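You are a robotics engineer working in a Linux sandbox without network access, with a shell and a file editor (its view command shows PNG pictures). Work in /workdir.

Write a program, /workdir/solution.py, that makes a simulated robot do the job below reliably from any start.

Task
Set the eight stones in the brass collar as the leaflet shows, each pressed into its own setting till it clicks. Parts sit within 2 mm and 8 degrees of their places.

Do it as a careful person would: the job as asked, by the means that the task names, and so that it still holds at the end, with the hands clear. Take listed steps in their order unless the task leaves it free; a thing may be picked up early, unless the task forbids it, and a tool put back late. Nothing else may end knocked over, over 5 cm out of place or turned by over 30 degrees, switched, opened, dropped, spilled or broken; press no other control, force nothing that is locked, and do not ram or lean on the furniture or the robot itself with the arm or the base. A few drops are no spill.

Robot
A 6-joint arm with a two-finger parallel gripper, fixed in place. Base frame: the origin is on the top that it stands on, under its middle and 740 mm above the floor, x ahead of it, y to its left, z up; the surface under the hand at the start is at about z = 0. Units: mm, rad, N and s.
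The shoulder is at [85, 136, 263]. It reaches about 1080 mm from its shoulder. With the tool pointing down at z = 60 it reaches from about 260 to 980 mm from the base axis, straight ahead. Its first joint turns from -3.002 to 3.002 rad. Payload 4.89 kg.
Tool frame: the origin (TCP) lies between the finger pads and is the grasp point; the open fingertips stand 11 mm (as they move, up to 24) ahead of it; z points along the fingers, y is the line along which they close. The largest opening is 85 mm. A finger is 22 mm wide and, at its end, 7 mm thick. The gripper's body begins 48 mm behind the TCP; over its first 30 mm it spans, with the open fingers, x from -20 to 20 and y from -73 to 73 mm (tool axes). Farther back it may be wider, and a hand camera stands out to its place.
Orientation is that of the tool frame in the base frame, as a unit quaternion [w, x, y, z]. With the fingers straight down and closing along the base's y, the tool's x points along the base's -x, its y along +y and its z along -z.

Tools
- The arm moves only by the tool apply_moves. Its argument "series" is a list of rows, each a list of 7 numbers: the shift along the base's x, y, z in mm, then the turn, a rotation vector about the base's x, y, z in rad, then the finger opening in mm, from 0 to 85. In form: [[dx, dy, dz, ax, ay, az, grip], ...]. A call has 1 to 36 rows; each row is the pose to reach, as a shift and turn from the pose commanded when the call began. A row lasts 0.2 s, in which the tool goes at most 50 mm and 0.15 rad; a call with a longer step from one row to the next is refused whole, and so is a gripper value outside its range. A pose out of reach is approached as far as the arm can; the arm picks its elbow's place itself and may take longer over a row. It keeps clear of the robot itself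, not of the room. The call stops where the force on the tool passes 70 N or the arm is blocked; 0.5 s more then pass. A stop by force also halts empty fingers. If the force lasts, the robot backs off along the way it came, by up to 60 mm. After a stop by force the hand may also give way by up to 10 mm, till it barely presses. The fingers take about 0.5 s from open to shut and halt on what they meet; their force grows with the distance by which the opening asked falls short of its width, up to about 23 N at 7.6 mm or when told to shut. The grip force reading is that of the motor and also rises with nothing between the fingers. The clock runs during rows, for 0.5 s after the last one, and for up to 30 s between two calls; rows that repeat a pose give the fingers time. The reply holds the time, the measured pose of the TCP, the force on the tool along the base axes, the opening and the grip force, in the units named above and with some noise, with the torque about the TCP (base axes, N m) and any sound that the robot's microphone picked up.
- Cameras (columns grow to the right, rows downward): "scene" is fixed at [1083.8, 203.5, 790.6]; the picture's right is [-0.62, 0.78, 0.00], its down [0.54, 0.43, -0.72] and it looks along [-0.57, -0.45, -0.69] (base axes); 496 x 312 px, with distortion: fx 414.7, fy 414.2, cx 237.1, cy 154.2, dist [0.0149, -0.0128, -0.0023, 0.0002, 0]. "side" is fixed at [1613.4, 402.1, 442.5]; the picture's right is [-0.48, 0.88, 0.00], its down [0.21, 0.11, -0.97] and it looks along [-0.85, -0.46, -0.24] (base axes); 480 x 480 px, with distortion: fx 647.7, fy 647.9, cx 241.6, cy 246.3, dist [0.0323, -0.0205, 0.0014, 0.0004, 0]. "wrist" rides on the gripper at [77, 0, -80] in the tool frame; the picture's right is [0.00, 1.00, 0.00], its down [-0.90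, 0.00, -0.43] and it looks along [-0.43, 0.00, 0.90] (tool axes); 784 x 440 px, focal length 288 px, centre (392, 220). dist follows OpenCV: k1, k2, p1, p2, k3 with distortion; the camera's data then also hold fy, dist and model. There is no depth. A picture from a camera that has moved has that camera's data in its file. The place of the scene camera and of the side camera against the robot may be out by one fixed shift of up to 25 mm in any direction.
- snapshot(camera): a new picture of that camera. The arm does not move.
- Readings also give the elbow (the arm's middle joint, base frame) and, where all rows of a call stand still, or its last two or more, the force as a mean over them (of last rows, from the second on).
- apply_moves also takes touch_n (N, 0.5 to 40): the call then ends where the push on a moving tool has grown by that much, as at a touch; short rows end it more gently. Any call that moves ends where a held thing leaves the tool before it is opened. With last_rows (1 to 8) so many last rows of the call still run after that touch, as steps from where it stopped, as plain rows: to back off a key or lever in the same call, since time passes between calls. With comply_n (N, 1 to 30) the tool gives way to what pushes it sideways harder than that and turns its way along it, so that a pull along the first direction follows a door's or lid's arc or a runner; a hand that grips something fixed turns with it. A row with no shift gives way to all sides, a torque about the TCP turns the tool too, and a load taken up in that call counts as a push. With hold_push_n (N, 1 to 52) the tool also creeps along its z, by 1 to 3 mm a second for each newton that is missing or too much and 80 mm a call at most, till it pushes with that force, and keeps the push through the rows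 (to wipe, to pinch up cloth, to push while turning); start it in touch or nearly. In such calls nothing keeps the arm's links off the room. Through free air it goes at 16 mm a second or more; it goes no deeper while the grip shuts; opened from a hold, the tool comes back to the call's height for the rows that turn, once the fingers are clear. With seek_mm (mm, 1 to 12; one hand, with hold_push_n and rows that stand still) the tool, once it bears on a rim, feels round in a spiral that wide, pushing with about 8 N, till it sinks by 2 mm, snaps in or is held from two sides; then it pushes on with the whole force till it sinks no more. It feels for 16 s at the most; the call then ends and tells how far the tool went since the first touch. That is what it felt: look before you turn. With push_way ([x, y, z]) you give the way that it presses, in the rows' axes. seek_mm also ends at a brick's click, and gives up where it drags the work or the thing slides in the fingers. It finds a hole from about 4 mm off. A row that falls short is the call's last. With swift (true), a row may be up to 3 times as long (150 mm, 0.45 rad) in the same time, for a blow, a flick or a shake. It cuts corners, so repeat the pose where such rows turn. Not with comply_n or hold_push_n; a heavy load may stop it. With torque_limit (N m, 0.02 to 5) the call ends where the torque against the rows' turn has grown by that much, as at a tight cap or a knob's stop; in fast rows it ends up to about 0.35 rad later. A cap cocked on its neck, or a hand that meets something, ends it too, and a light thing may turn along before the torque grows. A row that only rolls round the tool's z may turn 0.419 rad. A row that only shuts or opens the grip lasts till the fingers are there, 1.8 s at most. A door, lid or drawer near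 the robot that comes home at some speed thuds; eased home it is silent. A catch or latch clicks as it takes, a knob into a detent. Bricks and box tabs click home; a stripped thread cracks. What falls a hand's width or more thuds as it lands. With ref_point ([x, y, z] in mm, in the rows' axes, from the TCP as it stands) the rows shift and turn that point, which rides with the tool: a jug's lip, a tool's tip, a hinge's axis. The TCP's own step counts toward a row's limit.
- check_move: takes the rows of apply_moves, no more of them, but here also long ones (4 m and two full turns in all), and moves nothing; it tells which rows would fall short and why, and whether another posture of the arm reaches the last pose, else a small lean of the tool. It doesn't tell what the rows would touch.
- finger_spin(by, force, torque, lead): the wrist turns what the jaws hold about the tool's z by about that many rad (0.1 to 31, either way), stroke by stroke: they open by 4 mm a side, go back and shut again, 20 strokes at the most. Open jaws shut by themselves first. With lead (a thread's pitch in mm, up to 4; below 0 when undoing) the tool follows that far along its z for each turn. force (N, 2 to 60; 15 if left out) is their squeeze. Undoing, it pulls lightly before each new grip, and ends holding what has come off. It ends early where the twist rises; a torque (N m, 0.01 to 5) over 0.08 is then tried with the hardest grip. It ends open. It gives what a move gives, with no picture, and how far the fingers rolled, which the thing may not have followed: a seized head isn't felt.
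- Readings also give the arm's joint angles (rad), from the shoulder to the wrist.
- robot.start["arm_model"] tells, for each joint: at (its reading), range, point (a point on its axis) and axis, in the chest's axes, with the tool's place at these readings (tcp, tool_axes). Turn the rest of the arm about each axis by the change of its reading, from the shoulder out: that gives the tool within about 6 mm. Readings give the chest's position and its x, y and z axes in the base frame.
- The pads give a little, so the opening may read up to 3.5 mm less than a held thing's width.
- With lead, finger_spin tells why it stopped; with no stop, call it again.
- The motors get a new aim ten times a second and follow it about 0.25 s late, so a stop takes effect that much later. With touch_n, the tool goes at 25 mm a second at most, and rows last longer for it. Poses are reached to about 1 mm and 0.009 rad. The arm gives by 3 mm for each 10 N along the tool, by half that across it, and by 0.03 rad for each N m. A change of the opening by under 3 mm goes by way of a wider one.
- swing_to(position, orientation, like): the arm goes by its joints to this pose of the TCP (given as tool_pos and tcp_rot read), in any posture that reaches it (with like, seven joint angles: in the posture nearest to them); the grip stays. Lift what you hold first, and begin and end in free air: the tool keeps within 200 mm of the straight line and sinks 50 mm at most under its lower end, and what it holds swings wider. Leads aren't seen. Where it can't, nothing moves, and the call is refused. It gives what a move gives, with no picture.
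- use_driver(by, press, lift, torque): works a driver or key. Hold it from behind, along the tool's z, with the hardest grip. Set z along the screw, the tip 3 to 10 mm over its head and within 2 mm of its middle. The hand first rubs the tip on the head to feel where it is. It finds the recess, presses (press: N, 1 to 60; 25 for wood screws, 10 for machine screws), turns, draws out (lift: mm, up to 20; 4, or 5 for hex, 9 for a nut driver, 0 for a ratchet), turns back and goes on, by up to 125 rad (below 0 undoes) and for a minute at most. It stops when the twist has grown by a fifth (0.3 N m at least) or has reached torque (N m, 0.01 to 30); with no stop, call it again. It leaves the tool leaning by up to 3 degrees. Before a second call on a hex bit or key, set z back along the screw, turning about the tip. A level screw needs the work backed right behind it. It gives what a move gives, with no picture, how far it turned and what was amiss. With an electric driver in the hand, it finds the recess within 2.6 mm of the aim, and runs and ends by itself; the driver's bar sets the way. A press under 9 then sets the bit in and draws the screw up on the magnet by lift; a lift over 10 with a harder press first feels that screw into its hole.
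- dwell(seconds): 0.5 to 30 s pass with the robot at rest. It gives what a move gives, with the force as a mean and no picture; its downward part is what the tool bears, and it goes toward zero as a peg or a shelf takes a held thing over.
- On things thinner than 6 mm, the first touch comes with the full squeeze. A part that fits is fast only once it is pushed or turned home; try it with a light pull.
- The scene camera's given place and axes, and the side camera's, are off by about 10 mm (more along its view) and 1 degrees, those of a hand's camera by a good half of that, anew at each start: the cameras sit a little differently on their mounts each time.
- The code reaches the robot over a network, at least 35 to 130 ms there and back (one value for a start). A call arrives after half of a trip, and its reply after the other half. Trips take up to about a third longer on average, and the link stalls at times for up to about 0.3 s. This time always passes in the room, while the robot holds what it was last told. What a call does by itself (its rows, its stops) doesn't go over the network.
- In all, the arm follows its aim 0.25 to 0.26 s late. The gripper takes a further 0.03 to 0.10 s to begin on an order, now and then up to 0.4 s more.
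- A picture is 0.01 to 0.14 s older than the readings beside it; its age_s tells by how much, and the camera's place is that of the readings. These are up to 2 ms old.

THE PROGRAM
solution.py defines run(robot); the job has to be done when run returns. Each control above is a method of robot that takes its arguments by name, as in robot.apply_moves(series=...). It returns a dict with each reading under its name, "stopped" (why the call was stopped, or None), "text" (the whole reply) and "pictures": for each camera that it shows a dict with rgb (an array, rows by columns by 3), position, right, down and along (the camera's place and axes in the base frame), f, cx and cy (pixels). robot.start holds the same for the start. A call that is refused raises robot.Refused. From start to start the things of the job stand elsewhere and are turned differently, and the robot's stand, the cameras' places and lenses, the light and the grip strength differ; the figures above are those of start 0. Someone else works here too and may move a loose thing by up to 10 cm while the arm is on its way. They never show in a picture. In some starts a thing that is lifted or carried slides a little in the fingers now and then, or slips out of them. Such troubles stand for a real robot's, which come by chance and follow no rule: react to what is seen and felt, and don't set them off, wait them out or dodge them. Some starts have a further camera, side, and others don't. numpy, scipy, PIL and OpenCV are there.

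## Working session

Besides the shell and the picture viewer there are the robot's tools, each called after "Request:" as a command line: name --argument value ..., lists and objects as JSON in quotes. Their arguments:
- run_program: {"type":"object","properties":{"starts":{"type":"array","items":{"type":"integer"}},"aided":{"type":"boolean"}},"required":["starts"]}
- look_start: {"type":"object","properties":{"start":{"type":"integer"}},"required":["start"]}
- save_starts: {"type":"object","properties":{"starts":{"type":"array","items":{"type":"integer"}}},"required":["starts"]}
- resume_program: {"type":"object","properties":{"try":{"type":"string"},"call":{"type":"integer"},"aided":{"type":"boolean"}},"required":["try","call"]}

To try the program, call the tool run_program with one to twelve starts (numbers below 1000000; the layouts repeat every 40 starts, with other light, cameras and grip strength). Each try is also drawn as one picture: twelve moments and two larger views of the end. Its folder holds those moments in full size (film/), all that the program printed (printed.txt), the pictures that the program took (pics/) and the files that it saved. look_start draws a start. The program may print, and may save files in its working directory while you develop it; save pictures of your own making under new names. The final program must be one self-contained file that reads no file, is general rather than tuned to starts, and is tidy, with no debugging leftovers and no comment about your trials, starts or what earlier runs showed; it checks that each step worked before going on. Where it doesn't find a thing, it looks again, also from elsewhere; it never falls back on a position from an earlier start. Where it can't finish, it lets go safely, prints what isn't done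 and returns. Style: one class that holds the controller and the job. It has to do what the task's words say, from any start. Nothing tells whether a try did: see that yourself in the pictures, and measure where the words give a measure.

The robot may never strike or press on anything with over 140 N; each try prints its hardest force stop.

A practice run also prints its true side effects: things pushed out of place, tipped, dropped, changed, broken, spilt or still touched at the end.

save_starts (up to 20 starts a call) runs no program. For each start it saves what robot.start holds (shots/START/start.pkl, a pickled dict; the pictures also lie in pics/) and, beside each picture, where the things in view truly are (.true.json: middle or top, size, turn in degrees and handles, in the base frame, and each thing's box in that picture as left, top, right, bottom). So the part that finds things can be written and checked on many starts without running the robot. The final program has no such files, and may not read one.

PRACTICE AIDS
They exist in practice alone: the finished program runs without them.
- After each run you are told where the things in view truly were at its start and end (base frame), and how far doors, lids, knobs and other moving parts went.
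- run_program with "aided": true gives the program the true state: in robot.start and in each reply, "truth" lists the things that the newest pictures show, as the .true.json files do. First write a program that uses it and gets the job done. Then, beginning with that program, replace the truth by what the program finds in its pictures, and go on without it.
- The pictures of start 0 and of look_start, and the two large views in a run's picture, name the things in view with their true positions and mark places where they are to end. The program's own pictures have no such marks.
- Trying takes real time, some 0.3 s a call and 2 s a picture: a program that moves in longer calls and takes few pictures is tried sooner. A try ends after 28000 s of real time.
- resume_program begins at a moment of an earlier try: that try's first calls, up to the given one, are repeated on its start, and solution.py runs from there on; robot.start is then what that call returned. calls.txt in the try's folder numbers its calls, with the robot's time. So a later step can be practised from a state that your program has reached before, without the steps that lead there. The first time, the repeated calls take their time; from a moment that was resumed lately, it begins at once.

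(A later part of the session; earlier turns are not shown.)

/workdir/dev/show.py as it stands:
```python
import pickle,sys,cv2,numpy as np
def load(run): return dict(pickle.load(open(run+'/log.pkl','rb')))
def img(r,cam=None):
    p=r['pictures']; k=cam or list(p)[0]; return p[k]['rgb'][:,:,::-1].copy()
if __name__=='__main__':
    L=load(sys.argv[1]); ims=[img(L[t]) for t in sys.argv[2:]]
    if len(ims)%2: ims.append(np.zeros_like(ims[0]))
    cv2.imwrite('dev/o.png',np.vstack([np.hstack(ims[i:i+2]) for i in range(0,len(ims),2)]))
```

View /workdir/dev/o.png

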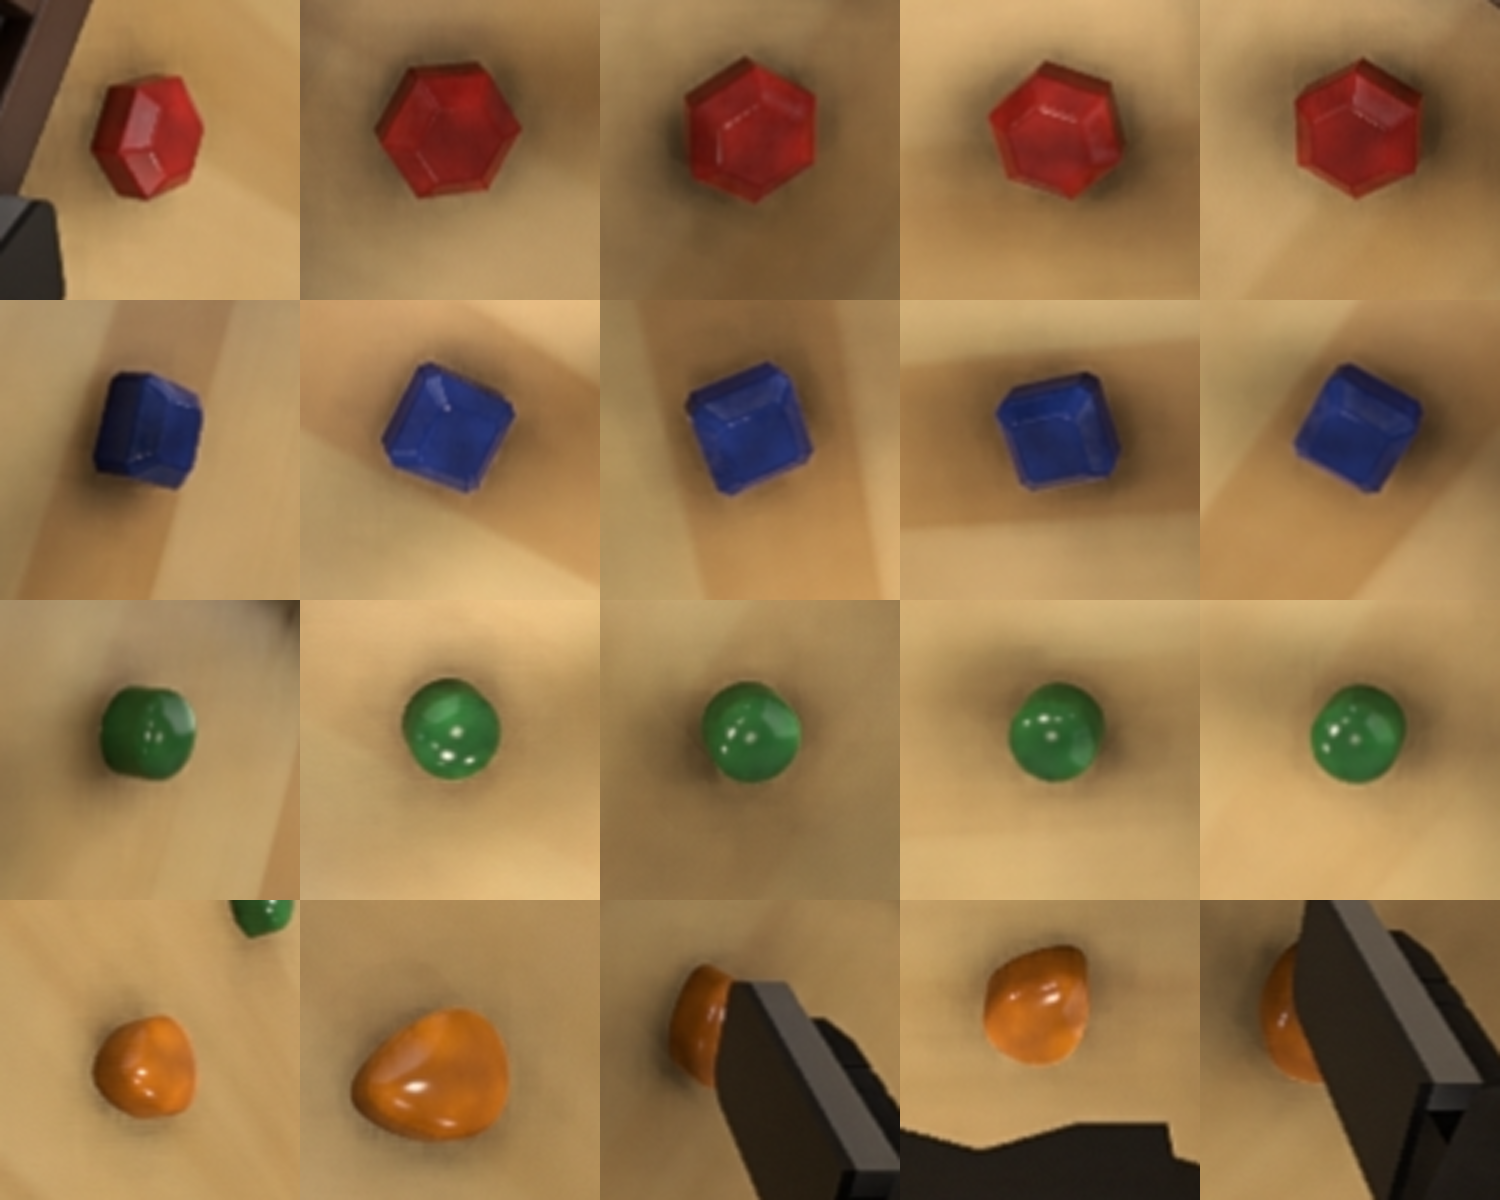

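```bash
cd /workdir/dev; cat > stats.py <<'E'
import json,glob,numpy as np,pickle,cv2
def things(s):
    T=[]
    for f in glob.glob(f'../shots/{s}/pics/*.true.json'):
        for t in json.load(open(f))['things']:
            if not any(u['name']==t['name'] and u['centre']==t['centre'] for u in T): T.append(t)
    return T
if __name__=='__main__':
  sz={}
  img=np.full((900,1300,3),255,np.uint8)
  def px(p): return tuple(int(v) for v in (650+p[0],400-p[1]))
  for s in range(40):
    T=things(s)
    for t in T: sz[t['name']]=t['size'],t['foot_top_z']
    c=[t for t in T if 'collar' in t['name']]
    st=[t for t in T if t['name'].endswith('stone')]
    r=min(np.hypot(t['centre'][0]-60,t['centre'][1]) for t in st); r2=max(np.hypot(t['centre'][0]-60,t['centre'][1]) for t in st)
    if not c: print(s,'no collar',round(r),round(r2)); continue
    c=c[0]; a=np.radians(c['yaw']-180); R=np.array([[np.cos(a),-np.sin(a)],[np.sin(a),np.cos(a)]])
    loc=lambda p:(np.array(p[:2])-c['centre'][:2])@R
    o=''
    for t in T:
        p=loc(t['centre']); y=(t['yaw']-c['yaw']+180)%360-180
        if t['name'].endswith('stone'): cv2.circle(img,px(p),12,(0,0,255))
        elif t['name']=='leaflet' or 'tray' in t['name'] or 'collar' in t['name'] or 1:
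            cv2.polylines(img,[cv2.boxPoints((px(p),t['size'][:2],-y)).astype(int)],True,(255,0,0) if t['name']=='leaflet' else (150,150,150))
            if t['name']=='leaflet': o+=f' leaf {p.round()} {y}'
    cv2.circle(img,px(loc([0,0])),5,(0,150,0),-1)
    print(s,c['yaw'],'base',loc([0,0]).round(),round(r),round(r2),o)
  print(sz); cv2.imwrite('o.png',img)
E
python3 stats.py
```

```text
0 180.0 base [-450.  302.] 131 868 
1 no collar 280 812
2 no collar 252 870
3 180.0 base [-450.  302.] 229 748  leaf [  59. -242.] 5.0
4 90.0 base [-500.  -98.] 358 841 
5 135.0 base [-500.  252.] 366 930  leaf [  93. -295.] 1.0
6 135.0 base [-500.  -47.] 252 731 
7 135.0 base [-500.  -47.] 266 856 
8 135.0 base [-500.  -47.] 276 808 
9 180.0 base [-500.  252.] 242 774  leaf [   8. -266.] -11.0
10 no collar 246 892
11 180.0 base [-450.  302.] 221 762 
12 no collar 311 871
13 180.0 base [-500.  252.] 148 721  leaf [ -36. -273.] -2.0
14 90.0 base [-500. -148.] 294 883  leaf [  68. -251.] 5.0
15 135.0 base [-500.  -98.] 348 781  leaf [ -86. -305.] -3.0
16 no collar 292 825
17 no collar 308 882
18 90.0 base [-500.  -98.] 286 835 
19 no collar 274 833
20 180.0 base [-450.  302.] 219 879  leaf [ -66. -306.] -4.0
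21 135.0 base [-500.  -98.] 273 857 
22 -90.0 base [-500.  252.] 254 804  leaf [   6. -276.] -6.0
23 180.0 base [-500.  252.] 347 801 
24 no collar 325 856
25 90.0 base [-500. -148.] 299 883  leaf [  49. -285.] 3.0
26 135.0 base [-500. -148.] 255 759 
27 135.0 base [-500.  -47.] 255 659 
28 no collar 345 909
29 no collar 261 927
30 135.0 base [-500. -148.] 239 652 
31 180.0 base [-500.  152.] 127 737 
32 no collar 371 894
33 90.0 base [-450. -148.] 301 862 
34 180.0 base [-450.  302.] 218 846  leaf [  25. -271.] 12.0
35 135.0 base [-500. -148.] 247 810  leaf [  35. -319.] 0.0
36 180.0 base [-450.  302.] 244 891 
37 90.0 base [-500. -147.] 337 873  leaf [  98. -300.] -3.0
38 no collar 349 777
39 no collar 272 740
{'oval turquoise stone': ([30.0, 40.0, 13.0], [0.0, 13.0]), 'teardrop amber stone': ([22.0, 28.0, 13.0], [0.0, 13.0]), 'six-sided coral stone': ([28.0, 24.0, 13.0], [4.0, 17.0]), 'square lapis stone': ([25.0, 25.0, 13.0], [0.0, 13.0]), 'round jade stone': ([18.0, 18.0, 13.0], [0.0, 13.0]), 'stone tray': ([170.0, 150.0, 9.0], [0.0, 9.0]), 'brass collar': ([179.0, 217.0, 7.0], [13.0, 21.0]), 'leaflet': ([420.0, 193.0, 265.0], [0.0, 265.0]), 'pack of brass sheet': ([180.0, 110.0, 50.0], [0.0, 50.0]), 'pack of polishing cloths': ([140.0, 100.0, 90.0], [0.0, 90.0])}
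```

View /workdir/dev/o.png

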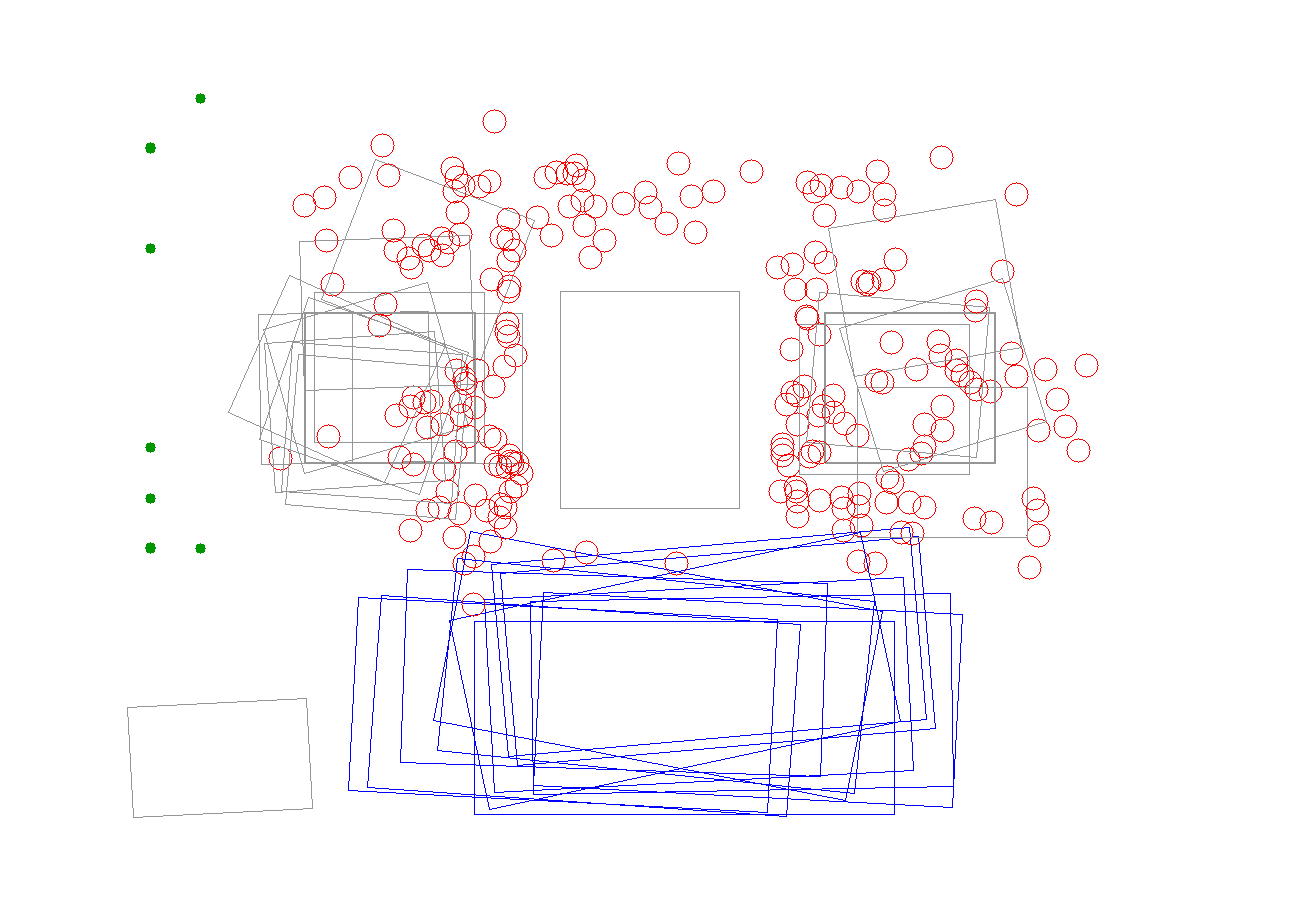

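```bash
cd /workdir/dev; cat > outline.py <<'E'
from geo import *
from scipy.spatial import cKDTree
x,P=pickle.load(open('ba0.pkl','rb'))
P=P-[450,-302]
def dense(P,n=10):
    t=np.arange((len(P)-1)*n)/n; return np.c_[np.interp(t,np.arange(len(P)),P[:,0]),np.interp(t,np.arange(len(P)),P[:,1])]
D=dense(P); T=cKDTree(D*[-1,1])
d,i=T.query(D); S=(D+np.where((d<1)[:,None],(D*[-1,1])[i],D))/2
ok=(S[:,0]>=0)&(np.hypot(S[:,0],S[:,1]+43)>68)&(S[:,1]>-31.5)
H=S[ok]; 
k=np.argmax(np.linalg.norm(np.diff(np.vstack([H,H[:1]]),axis=0),axis=1)); H=np.roll(H,-k-1,0)
if H[0,1]<H[-1,1]: H=H[::-1]
A=cv2.approxPolyDP(H.astype(np.float32)[:,None],0.13,False)[:,0]
print(len(A),[(round(float(a),1),round(float(b),1)) for a,b in A])
I=S[(np.hypot(S[:,0],S[:,1]+43)<66)&(S[:,1]>-25)]
r=least_squares(lambda y:np.hypot(I[:,0],I[:,1]-y[0])-y[1],[-43,63],loss='soft_l1',f_scale=0.1); print(r.x,r.fun.std())
im=np.zeros((1500,1000,3),np.uint8)
for p in D: cv2.circle(im,(int(abs(p[0])*10),int(1120-p[1]*10)),1,(0,255,0))
cv2.polylines(im,[np.c_[A[:,0]*10,1120-A[:,1]*10].astype(int)],False,(0,0,255))
cv2.imwrite('o.png',cv2.resize(im,None,fx=.6,fy=.6,interpolation=cv2.INTER_AREA))
E
python3 outline.py
```

```text
89 [(0.2, 107.8), (1.1, 107.8), (0.9, 106.4), (0.1, 105.9), (0.0, 105.1), (0.1, 108.8), (1.0, 108.8), (3.4, 108.2), (6.3, 106.6), (8.8, 104.3), (13.0, 98.5), (13.6, 97.3), (15.9, 90.4), (16.2, 89.0), (16.4, 84.8), (16.2, 82.3), (15.1, 78.9), (14.4, 77.5), (12.4, 74.8), (10.1, 72.8), (9.3, 70.7), (10.2, 68.6), (13.2, 66.2), (17.3, 60.5), (20.1, 52.4), (20.5, 49.5), (21.5, 47.9), (23.0, 47.3), (24.6, 47.7), (26.8, 49.9), (27.8, 50.5), (30.1, 51.2), (44.6, 51.2), (46.7, 50.6), (47.9, 49.7), (54.5, 40.5), (56.0, 36.1), (56.4, 34.3), (55.9, 29.2), (56.9, 28.0), (57.7, 27.6), (59.1, 27.5), (61.3, 28.1),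 (64.5, 28.6), (67.8, 27.8), (75.7, 22.2), (81.2, 14.8), (82.7, 11.1), (82.4, 10.5), (82.8, 9.5), (81.7, 6.6), (81.1, 6.4), (80.4, 6.7), (78.4, 6.8), (79.6, 9.7), (78.3, 13.7), (80.7, 12.7), (81.5, 12.6), (82.3, 12.0), (82.2, 9.6), (82.5, 8.9), (81.9, 6.9), (76.7, -0.7), (76.4, -1.5), (76.5, -2.4), (77.1, -3.6), (77.6, -4.0), (82.1, -5.9), (84.8, -7.8), (86.1, -9.0), (88.1, -11.8), (89.4, -15.1), (89.8, -18.0), (89.7, -21.5), (88.1, -25.5), (84.0, -22.8), (81.9, -26.0), (85.9, -25.6), (87.1, -25.3), (87.8, -25.5), (88.5, -25.0), (86.8, -27.7), (84.9, -29.7), (84.1, -28.9), (83.8, -27.9), (84.7, -24.9), (84.0, -27.8), (83.7, -30.6), (82.4, -31.4)]
[-46.0129636  65.4346315] 1.4674782013620196
```

```bash
cd /workdir/dev; cat > v0.py <<'E'
import numpy as np, cv2
from types import SimpleNamespace
from scipy import ndimage
from scipy.spatial.transform import Rotation

def rot(vector): return Rotation.from_rotvec(vector).as_matrix()
def rot_z(a): 
    c,s=np.cos(a),np.sin(a); return np.array([[c,-s,0],[s,c,0],[0,0,1.]])
def unit(v): return v/np.maximum(np.linalg.norm(v,axis=-1,keepdims=True),1e-9)
def mirrored(half):
    half=np.array(half,float); return np.vstack([half,(half*[-1,1])[::-1]])
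def resample(line,step):
    line=np.asarray(line,float)
    d=np.r_[0,np.cumsum(np.linalg.norm(np.diff(line,axis=0),axis=1))]
    s=np.arange(step/2,d[-1],step)
    at=lambda s: np.stack([np.interp(s,d,c) for c in line.T],1)
    return at(s),unit(at(s+0.3*step)-at(s-0.3*step))
def ellipse(a,b,n=48):
    t=np.arange(n)*2*np.pi/n; return np.c_[a*np.cos(t),b*np.sin(t)]
def robust_fit(residual,x,prior,scale=0.4,rounds=6):
    """prior: (mean, sigma)"""
    x=np.array(x,float); mean,sigma=map(np.asarray,prior)
    for _ in range(rounds):
        r=residual(x)
        h=np.minimum(sigma,1.0)*1e-3
        J=np.stack([(residual(x+h[i]*np.eye(len(x))[i])-r)/h[i] for i in range(len(x))],1)
        s=max(scale,1.5*np.median(np.abs(r))) if len(r) else scale
        w=1/(1+(r/s)**2)/ (2*s)**2
        H=J.T@(J*w[:,None])+np.diag(1/sigma**2)
        x-=np.linalg.solve(H,J.T@(w*r)+(x-mean)/sigma**2)
    return x,residual(x),H
PITCH=np.radians(25.5)
CAM_R=np.array([[0,1,0],[-np.cos(PITCH),0,-np.sin(PITCH)],[-np.sin(PITCH),0,np.cos(PITCH)]]).T
CAM_P=np.array([77.,0,-80])
def make_view(pic,opening=85):
    u,_,vt=np.linalg.svd(np.array([pic['right'],pic['down'],pic['along']],float).T)
    R=u@vt; p=np.array(pic['position'],float); Rt=R@CAM_R.T
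    return SimpleNamespace(rgb=pic['rgb'].astype(np.float32),p=p,R=R,f=pic['f'],c=np.array([pic['cx'],pic['cy']]),opening=opening,tool_R=Rt,tool_p=p-Rt@CAM_P)
def cam(v,m): return v.p+v.R@m[:3],v.R@rot(m[3:6])
def project(v,P,m):
    p,R=cam(v,m); q=(P-p)@R
    return q[...,:2]/np.maximum(q[...,2:],1.0)*v.f*(1+(m[6] if len(m)>6 else 0))+v.c
def back(v,uv,z,m):
    p,R=cam(v,m); uv=np.asarray(uv,float)
    d=np.concatenate([(uv-v.c)/v.f,np.ones(uv.shape[:-1]+(1,))],-1)@R.T
    return p+d*((z-p[2])/d[...,2])[...,None]
def tip(w): return -33+np.sqrt(57.5**2-(w/2-5.5)**2)
def finger_parts(w):
    t=tip(w); h=w/2; parts=[]
    for s in (1,-1):
        for secs in ([(11,h,h+7,t),(11,h,h+7,t-38)],[(8,h+6,h+9,t-12),(14,h,h+24,t-40)],[(20,h-3,h+34,t-40),(20,0,78,-55),(38,0,70,-80)]):
            parts.append(np.array([[x,s*y,z] for a,y0,y1,z in secs for x in (a,-a) for y in (y0,y1)]))
    return parts
def hand_mask(v,m,grow=3):
    mask=np.zeros(v.rgb.shape[:2],np.uint8)
    for part in finger_parts(v.opening):
        uv=project(v,v.tool_p+part@v.tool_R.T,m)
        cv2.fillConvexPoly(mask,cv2.convexHull(np.round(uv).astype(np.int32)),1)
    return cv2.dilate(mask,np.ones((2*grow+1,2*grow+1),np.uint8))
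def sample(img,uv):
    uv=uv.astype(np.float32); return cv2.remap(img,uv[...,0],uv[...,1],cv2.INTER_CUBIC,borderMode=cv2.BORDER_REPLICATE)
def peaks(score,s):
    k=score[:,1:-1].argmax(1)+1; i=np.arange(len(k)); a,b,c=score[i,k-1],score[i,k],score[i,k+1]
    return s[k]+np.clip(0.5*(a-c)/np.minimum(a-2*b+c,-1e-9),-1,1)*(s[1]-s[0]),b
def find_edges(v,uv,n,cue,reach):
    s=np.arange(-reach-2,reach+2.01,0.25)
    q=uv[:,None]+n[:,None]*s[:,None]
    fall=-ndimage.gaussian_filter1d(sample(cue,q),3,axis=1,order=1)*4
    rough,strength=peaks(np.where(np.abs(s)<=reach,fall,0),s)
    g=np.linalg.norm(ndimage.gaussian_filter1d(sample(v.rgb,q),2,axis=1,order=1),axis=2)
    fine,_=peaks(g*np.exp(-0.5*((s-rough[:,None])/2.0)**2)*(np.abs(s-rough[:,None])<2),s)
    return uv+n*fine[:,None],strength*(np.abs(rough)<reach-0.2)
def free(mask,uv):
    h,w=mask.shape; k=np.round(uv).astype(int)
    return (k[:,0]>2)&(k[:,0]<w-3)&(k[:,1]>2)&(k[:,1]<h-3)&(mask[k[:,1].clip(0,h-1),k[:,0].clip(0,w-1)]==0)
HALF=[(0,108.8),(3.4,108.2),(6.3,106.6),(8.8,104.3),(13.0,98.5),(15.9,90.4),(16.4,84.8),(15.1,78.9),(12.4,74.8),(10.1,72.8),(9.3,70.7),(10.2,68.6),(13.2,66.2),(17.3,60.5),(20.1,52.4),(20.5,49.5),(21.5,47.9),(23,47.3),(24.6,47.7),(27.3,50.3),(30.1,51.2),(44.6,51.2),(47.5,50.1),(54.5,40.5),(56.4,34.3),(55.9,29.2),(57.5,27.6),(59.1,27.5),(64.5,28.6),(67.8,27.8),(75.7,22.2),(81.2,14.8),(82.7,10.5),(81.9,6.9),(76.4,-1.5),(77.3,-3.8),(82.1,-5.9),(86.1,-9),(89.4,-15.1),(89.7,-21.5),(86.8,-27.7),(82.4,-31.4)]
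def collar_model(half,neck=(-43,63)):
    P,T=resample(half,1.5); N=np.c_[-T[:,1],T[:,0]]
    a=np.arange(0.012,1.3,0.024); n=np.c_[np.sin(a),np.cos(a)]
    P=np.vstack([P,n*neck[1]+[0,neck[0]]]); N=np.vstack([N,-n])
    return np.vstack([P,P*[-1,1]]),np.vstack([N,N*[-1,1]])
def place(P,pose):
    P=np.c_[P,np.zeros(len(P))] if P.shape[1]==2 else P
    return P@rot_z(pose[3]).T+pose[:3]
def collar_edges(v,P,N,pose,m,reach,mask):
    uv=project(v,place(P,pose),m); t=unit(project(v,place(P+0.1*np.c_[-N[:,1],N[:,0]],pose),m)-uv); n=np.c_[-t[:,1],t[:,0]]
    n*=np.sign(((project(v,place(P+0.1*N,pose),m)-uv)*n).sum(1))[:,None]
    e,s=find_edges(v,uv,n,np.log(v.rgb[...,0]+v.rgb[...,1]+30),reach)
    ok=free(mask,uv)&(s>0.08)
    return ok,e,n
E
cat > ba1.py <<'E'
from v0 import *
import pickle
from show import load
from scipy.optimize import least_squares
L=load('../runs/005_start0'); L4=load('../runs/004_start0'); LX=load('../runs/006_start10')
V0=[make_view(L[t]['pictures']['wrist']) for t in ['top0','top1','top2','top3','top4','top5','r0','r90','stand0']]+[make_view(L4[t]['pictures']['wrist']) for t in 'abde']
V1=[make_view(LX[t]['pictures']['wrist']) for t in ['s','cal0','cal1','cal2','cal3','cal4','amber_f','amber0','amber1','amber2','amber5']]
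P,N=collar_model(HALF)
sets=[]
for V,x,reaches in [(V0,np.r_[2.35,.71,-2.39,.003,-.0026,-.0025,0,450,-302,16.4,0],[3,2,2]),(V1,np.r_[0,0,-8,0,0,0,0,458,-249,16.4,-np.pi/4],[25,20,12,8,5,3,2,2])]:
    for reach in reaches:
        M=[collar_edges(v,P,N,x[7:],x[:7],reach,hand_mask(v,x[:7],4)) for v in V]
        f=lambda x:np.concatenate([((project(v,place(P[ok],x[7:]),x[:7])-e[ok])*n[ok]).sum(1) for v,(ok,e,n) in zip(V,M)])
        x,r,H=robust_fit(f,x,(np.r_[np.zeros(7),x[7:9],16.4,x[10]],[10,10,10,.02,.02,.02,.01,50,50,5,1]))
    np.set_printoptions(suppress=True,linewidth=200); print(x.round(4),np.median(abs(r))); print('  sd',np.sqrt(np.diag(np.linalg.inv(H))).round(4))
    k=0
    for ok,e,n in M: print('  ',ok.sum(),np.median(r[k:k+ok.sum()]).round(2),np.median(abs(r[k:k+ok.sum()])).round(2),end=';'); k+=ok.sum()
    print()
    sets.append((V,x,M))
off=np.full((0,len(P)),np.nan)
for V,x,M in sets:
    for v,(ok,e,n) in zip(V,M):
        d=(back(v,e,x[9],x[:7])-place(P,x[7:]))@rot_z(x[10]); off=np.vstack([off,np.where(ok,(d[:,:2]*N).sum(1),np.nan)])
h=len(P)//2; o=np.nanmedian(np.vstack([off[:,:h],off[:,h:]]),0); print(o.round(2))
Q=(P[:h]+N[:h]*o[:,None]); no=len(resample(HALF,1.5)[0])
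A=cv2.approxPolyDP(np.vstack([[0,Q[0,1]],Q[:no]]).astype(np.float32)[:,None],0.1,False)[:,0]; print(len(A),[(round(float(a),1),round(float(b),1)) for a,b in A])
r=least_squares(lambda y:np.hypot(Q[no:,0],Q[no:,1]-y[0])-y[1],[-43,63]); print(r.x,r.fun.std())
pickle.dump([s[1] for s in sets],open('cal.pkl','wb'))
ims=[]
for v,x in [(V0[3],sets[0][1]),(V1[2],sets[1][1]),(make_view(L4['g']['pictures']['wrist'],0),sets[0][1])]:
    im=v.rgb.astype(np.uint8)[:,:,::-1].copy()
    for part in finger_parts(v.opening): cv2.polylines(im,[cv2.convexHull(np.round(project(v,v.tool_p+part@v.tool_R.T,x[:7])).astype(np.int32))],True,(0,255,0))
    ims.append(cv2.resize(im[230:],None,fx=2,fy=2))
cv2.imwrite('o.png',np.vstack(ims))
E
python3 ba1.py
```

```text
[   2.2753    0.6598   -1.9685    0.0029   -0.0022   -0.0026    0.0005  450.0029 -302.0509   16.4961   -0.0001] 0.2168273301406266
  sd [0.0427 0.0439 0.1319 0.0003 0.0002 0.0003 0.0007 0.02   0.0187 0.0655 0.0003]
   387 -0.12 0.21;   227 -0.03 0.24;   354 -0.15 0.3;   386 0.03 0.21;   387 -0.07 0.21;   326 0.14 0.26;   369 -0.09 0.24;   366 0.12 0.28;   393 -0.04 0.22;   394 -0.12 0.15;   394 -0.1 0.14;   386 -0.14 0.2;   339 -0.05 0.18;
[  -0.1208    0.9383  -15.1053   -0.0005    0.0059    0.0012    0.0026  457.4629 -249.2222   16.8876   -0.7878] 0.23130036143350974
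  sd [0.124  0.0914 0.2009 0.0004 0.0006 0.0011 0.0011 0.0226 0.0196 0.0629 0.0012]
   392 -0.19 0.23;   392 -0.08 0.19;   393 -0.12 0.22;   394 -0.07 0.17;   394 -0.05 0.26;   394 -0.04 0.2;   394 -0.05 0.16;   262 -0.11 0.39;   143 0.09 0.54;   321 0.11 0.31;   332 0.09 0.28;
[ 0.34  0.32  0.18  0.19  0.05  0.19  0.15  0.03  0.03  0.02  0.05  0.01  0.2   0.15  0.14  0.1   0.1   0.04  0.19  0.13  0.01  0.1   0.3   0.26  0.05  0.1   0.09 -0.01 -0.05 -0.11 -0.18 -0.27 -0.22
 -0.    0.03  0.03  0.02  0.07  0.06  0.07  0.07  0.14  0.11  0.08  0.05  0.03  0.1   0.07 -0.04 -0.06 -0.04 -0.14 -0.08  0.11  0.16  0.25  0.06  0.07  0.06  0.09  0.05  0.06  0.05  0.02  0.02  0.03
  0.21  0.14  0.18  0.25  0.21  0.23  0.23  0.19  0.19  0.18  0.12  0.13  0.18  0.22  0.11  0.09 -0.17 -0.05 -0.21 -0.14 -0.    0.24  0.03  0.14  0.11  0.21  0.15  0.14  0.11  0.11  0.07  0.07  0.05
  0.09  0.06  0.08  0.05  0.01  0.03  0.29  0.19  0.09  0.12  0.05  0.02  0.04 -0.02 -0.11 -0.2  -0.23 -0.2  -0.33 -0.06 -0.16 -0.08  0.03  0.09  0.13  0.18  0.04  0.28  0.45  0.34  0.06  0.15  0.34
  0.3   0.21  0.04  0.22  0.37  0.37  0.04  0.16  0.32  0.28  0.05 -0.17 -0.05  0.04  0.07  0.05  0.04 -0.01 -0.07 -0.23 -0.12 -0.01  0.05  0.08  0.08  0.05 -0.03 -0.12 -0.13 -0.03  0.06  0.12  0.12
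  0.12  0.09  0.01 -0.1  -0.11 -0.01  0.09  0.15  0.15  0.14  0.08  0.01 -0.07  0.02  0.13  0.18  0.23  0.24  0.22  0.14  0.09 -0.01  0.06  0.16  0.26  0.27  0.25  0.23  0.17  0.07  0.05  0.17]
77 [(0.0, 109.0), (2.3, 108.7), (3.7, 108.2), (5.1, 107.5), (7.5, 105.7), (8.6, 104.7), (13.0, 98.6), (13.7, 97.2), (15.6, 91.5), (16.2, 88.6), (16.3, 84.1), (16.2, 82.6), (15.9, 81.1), (14.8, 78.3), (12.2, 74.7), (9.9, 72.7), (9.2, 71.3), (9.5, 69.7), (10.3, 68.5), (12.7, 66.6), (13.7, 65.5), (17.2, 60.7), (17.9, 59.3), (20.2, 52.2), (20.6, 49.2), (21.4, 47.9), (22.8, 47.3), (24.3, 47.5), (25.5, 48.4), (26.4, 49.6), (27.6, 50.6), (29.0, 51.1), (32.1, 51.3), (44.1, 51.2), (45.6, 51.1), (47.0, 50.5), (48.2, 49.5), (49.1, 48.3), (54.3, 41.0), (56.3, 35.3), (56.5, 33.8), (56.3, 32.3), (55.9, 30.8), (55.9, 29.3), (56.7, 28.1), (58.1, 27.4), (59.6, 27.6), (61.0, 28.1), (62.5, 28.2), (64.0, 28.6), (67.0, 28.2), (68.4, 27.6), (75.7, 22.3), (81.1, 15.1), (81.9, 13.8), (82.7, 10.9), (82.6, 9.4), (81.7, 6.5), (76.6, -0.9), (76.4, -2.5), (77.2, -3.8), (78.6, -4.5), (81.4, -5.6), (82.7, -6.3), (85.1, -8.0), (86.2, -9.1), (88.0, -11.6), (88.6, -12.9), (89.6, -15.8), (89.8, -17.3), (89.8, -20.3), (89.6, -21.8), (88.6, -24.7), (88.0, -26.0), (86.2, -28.4), (85.1, -29.5), (82.7, -31.3)]
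[-42.68232618  62.70345594] 0.09101356644604258
```

View /workdir/dev/o.png

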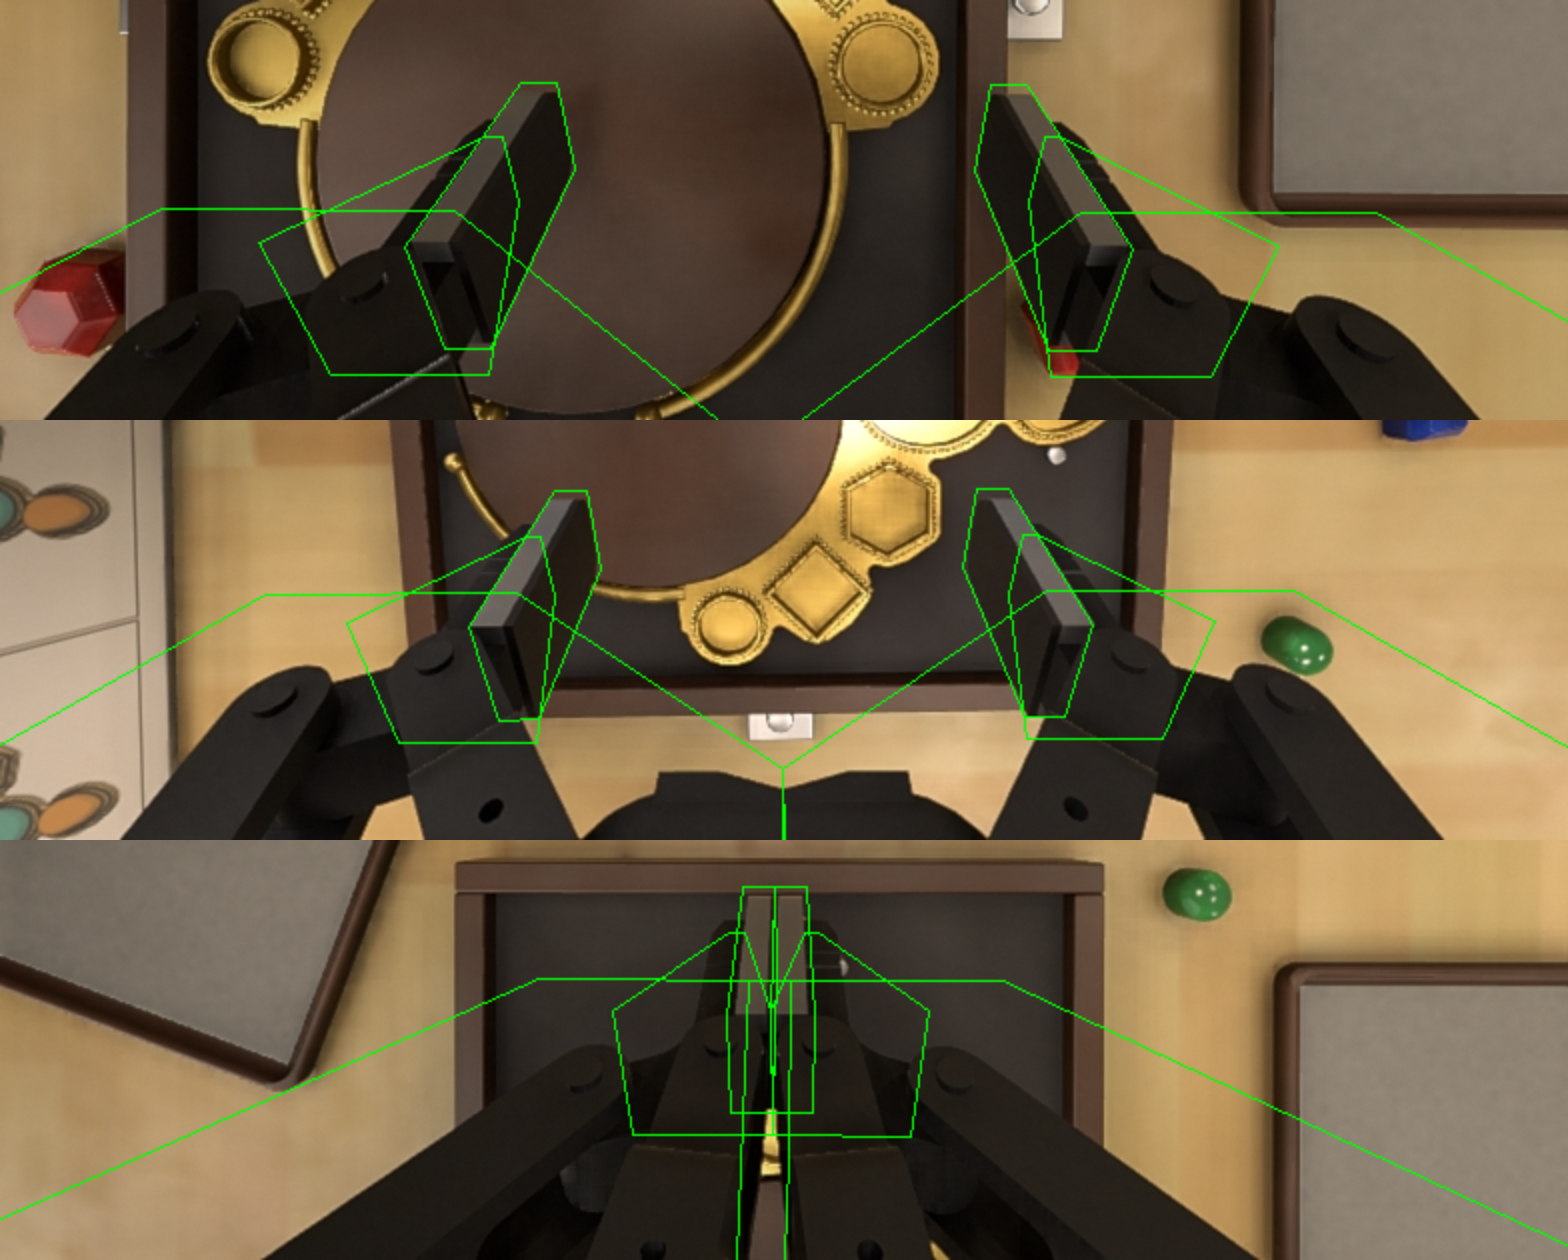

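```bash
cd /workdir/dev; cat >> v0.py <<'E'
def finger_parts(w):
    t=tip(w); h=w/2; parts=[]
    for s in (1,-1):
        for secs in ([(11,h,h+7,t),(11,h,h+7,t-38)],[(8,h+6,h+10,t-9),(14,h,h+14,t-38)],[(14,h-1,h+34,t-39),(20,min(h,8),78,-62),(38,0,70,-85)]):
            parts.append(np.array([[x,s*y,z] for a,y0,y1,z in secs for x in (a,-a) for y in (y0,y1)]))
    return parts
def hull_points(v,V,m,step=1.5):
    uv=project(v,V,m); k=cv2.convexHull(uv.astype(np.float32),returnPoints=False)[:,0]; k=np.r_[k,k[0]]
    d=np.r_[0,np.cumsum(np.linalg.norm(np.diff(uv[k],axis=0),axis=1))]
    s=np.arange(0,d[-1],step); i=np.clip(np.searchsorted(d,s,'right')-1,0,len(k)-2); a=((s-d[i])/np.maximum(d[i+1]-d[i],1e-9))[:,None]
    t=unit(uv[k[i+1]]-uv[k[i]]); n=np.c_[t[:,1],-t[:,0]]
    q=uv[k[i]]*(1-a)+uv[k[i+1]]*a
    if ((q-q.mean(0))*n).sum()<0: n=-n
    return k[i],k[i+1],a,q,n
def cue(kind,rgb):
    r,g,b=np.moveaxis(np.log(rgb+8),-1,0)
    return {'coral':r-g,'amber':2*(r-g),'lapis':b-r,'jade':2*g-r-b*0.5-0.5*r,'turquoise':g-r}[kind]
E
cat > st1.py <<'E'
from v0 import *
import pickle
from show import load
np.set_printoptions(suppress=True,linewidth=200)
LX=load('../runs/006_start10'); L=load('../runs/005_start0'); L4=load('../runs/004_start0')
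c0,c1=pickle.load(open('cal.pkl','rb'))
S1=[(make_view(r['pictures']['wrist']),c1[:7]) for r in LX.values()]
S0=[(make_view(r['pictures']['wrist']),c0[:7]) for r in list(L.values())+list(L4.values()) if 'wrist' in r['pictures']]
def solid(O,rings): return np.vstack([np.c_[O*s,np.full(len(O),z)] for s,z in rings])
def dome(h1,top=13,e=1): return [(1,0),(1,h1)]+[(np.cos(t)**e,h1+(top-h1)*np.sin(t)) for t in np.radians([20,40,55,70,82])]
hexa=np.array([[np.cos(a),np.sin(a)] for a in np.arange(6)*np.pi/3])/np.cos(np.pi/6)
def sq(a,c): return np.array([[a,a-c],[a-c,a],[c-a,a],[-a,a-c],[-a,c-a],[c-a,-a],[a-c,-a],[a,c-a]])@rot_z(np.pi/4)[:2,:2].T
def drop(a,b,k,k2):
    t=np.arange(48)*2*np.pi/48; return np.c_[a*np.cos(t)*(1-k*np.sin(t)-k2*np.sin(t)**2),b*np.sin(t)]
jobs=[('coral',S1,[508,-66,0.4,np.radians(-41)],[12,9,.6,13,1,0.5],lambda y:solid(hexa*y[0],[(y[4],0),(1,y[5]),(1,y[1]),(y[2],y[3])])),
('lapis',S1,[619,-99,.4,np.radians(97)],[10,9,.6,13,2.3],lambda y:solid(sq(y[0],y[4]),[(1,0),(1,y[1]),(y[2],y[3])])),
('jade',S1,[652,-186,.4,0],[9,9,13,1],lambda y:solid(ellipse(y[0],y[0]),dome(*y[1:]))),
('jade',S0,[595,-191,0,0],[9,9,13,1],lambda y:solid(ellipse(y[0],y[0]),dome(*y[1:]))),
('coral',S0,[580,-393,0,np.radians(49)],[12,9,.6,13],lambda y:solid(hexa*y[0],[(1,0),(1,y[1]),(y[2],y[3])])),
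('turquoise',S1,[761,-551,.4,np.radians(123)],[15,20,9,13,1],lambda y:solid(ellipse(y[0],y[1]),dome(*y[2:]))),
('amber',S1,[432,-21,.4,np.radians(2)],[10.6,14,-.28,0,9,13,1],lambda y:solid(drop(*y[:4]),dome(*y[4:])))]
ims=[]
for kind,S,pose,y,fn in jobs:
    x0=x=np.r_[pose,y]
    U=[(v,m,hand_mask(v,m),cue(kind,v.rgb)) for v,m in S if np.linalg.norm(v.p-pose[:3])<260 and free(hand_mask(v,m),project(v,np.array([pose[:3]]),m))[0] and (pose[:3]-v.p)@v.R[:,2]>30]
    for reach in (5,3,2,2,2):
        M=[]
        for v,m,mask,c in U:
            i,j,a,q,n=hull_points(v,place(fn(x[4:]),x[:4]),m); e,s=find_edges(v,q,n,c,reach); ok=free(mask,q)&(s>0.05)
            M.append((i[ok],j[ok],a[ok],e[ok],n[ok]))
        def f(x):
            X=place(fn(x[4:]),x[:4]); return np.concatenate([((project(v,X[i]*(1-a)+X[j]*a,m)-e)*n).sum(1) for (v,m,_,_),(i,j,a,e,n) in zip(U,M)])
        x,r,H=robust_fit(f,x,(x0,np.r_[5,5,1,1,np.ones(len(y))*0.5]),scale=0.3)
    print(kind,len(U),x[:3].round(2),np.degrees(x[3]).round(1),x[4:].round(2),np.median(abs(r)).round(3),np.sqrt(np.diag(np.linalg.inv(H))).round(2))
    row=[]
    for (v,m,_,_),(i,j,a,e,n) in list(zip(U,M))[-7:]:
        X=place(fn(x[4:]),x[:4]); q=hull_points(v,X,m)[3]; c=np.round(q.mean(0)); im=cv2.resize(cv2.getRectSubPix(v.rgb,(75,75),tuple(c)),None,fx=3,fy=3,interpolation=cv2.INTER_CUBIC).clip(0,255).astype(np.uint8)
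        for p in q: im[tuple(np.round((p-c+37)*3+1).clip(0,224).astype(int)[::-1])]=255
        row.append(im)
    while len(row)<7: row.append(np.zeros((225,225,3),np.uint8))
    ims.append(np.hstack(row))
cv2.imwrite('o.png',np.vstack(ims)[:,:,::-1])
E
python3 st1.py
```

```text
coral 17 [507.98 -66.06   0.88] -41.0 [11.69  8.16  0.58 12.74  0.98  0.04] 0.284 [0.03 0.04 0.17 0.   0.03 0.18 0.04 0.33 0.01 0.22]
lapis 22 [618.57 -99.29   1.15] 97.2 [ 9.7   7.84  0.58 12.31  1.75] 0.254 [0.02 0.02 0.06 0.   0.03 0.11 0.03 0.26 0.06]
jade 22 [ 651.61 -185.77    0.81] -3.7 [ 8.76  8.48 12.53  0.92] 0.295 [0.02 0.02 0.06 0.04 0.02 0.15 0.33 0.15]
jade 10 [ 595.58 -190.57    0.46] -0.7 [ 8.74  8.73 12.91  1.17] 0.258 [0.03 0.02 0.05 0.05 0.02 0.13 0.14 0.14]
coral 2 [ 580.25 -392.37    0.31] 49.5 [11.67  8.21  0.6  13.  ] 0.367 [0.18 0.17 0.3  0.02 0.09 0.28 0.5  0.5 ]
turquoise 9 [ 760.39 -551.04    0.53] 123.2 [14.72 19.72  8.25 12.97  1.  ] 0.146 [0.02 0.02 0.12 0.   0.03 0.03 0.18 0.48 0.15]
amber 8 [432.14 -21.35   1.29] 2.1 [10.4  13.68 -0.3   0.02  8.38 12.8   1.37] 0.225 [0.04 0.08 0.1  0.01 0.05 0.08 0.01 0.02 0.2  0.41 0.21]
```

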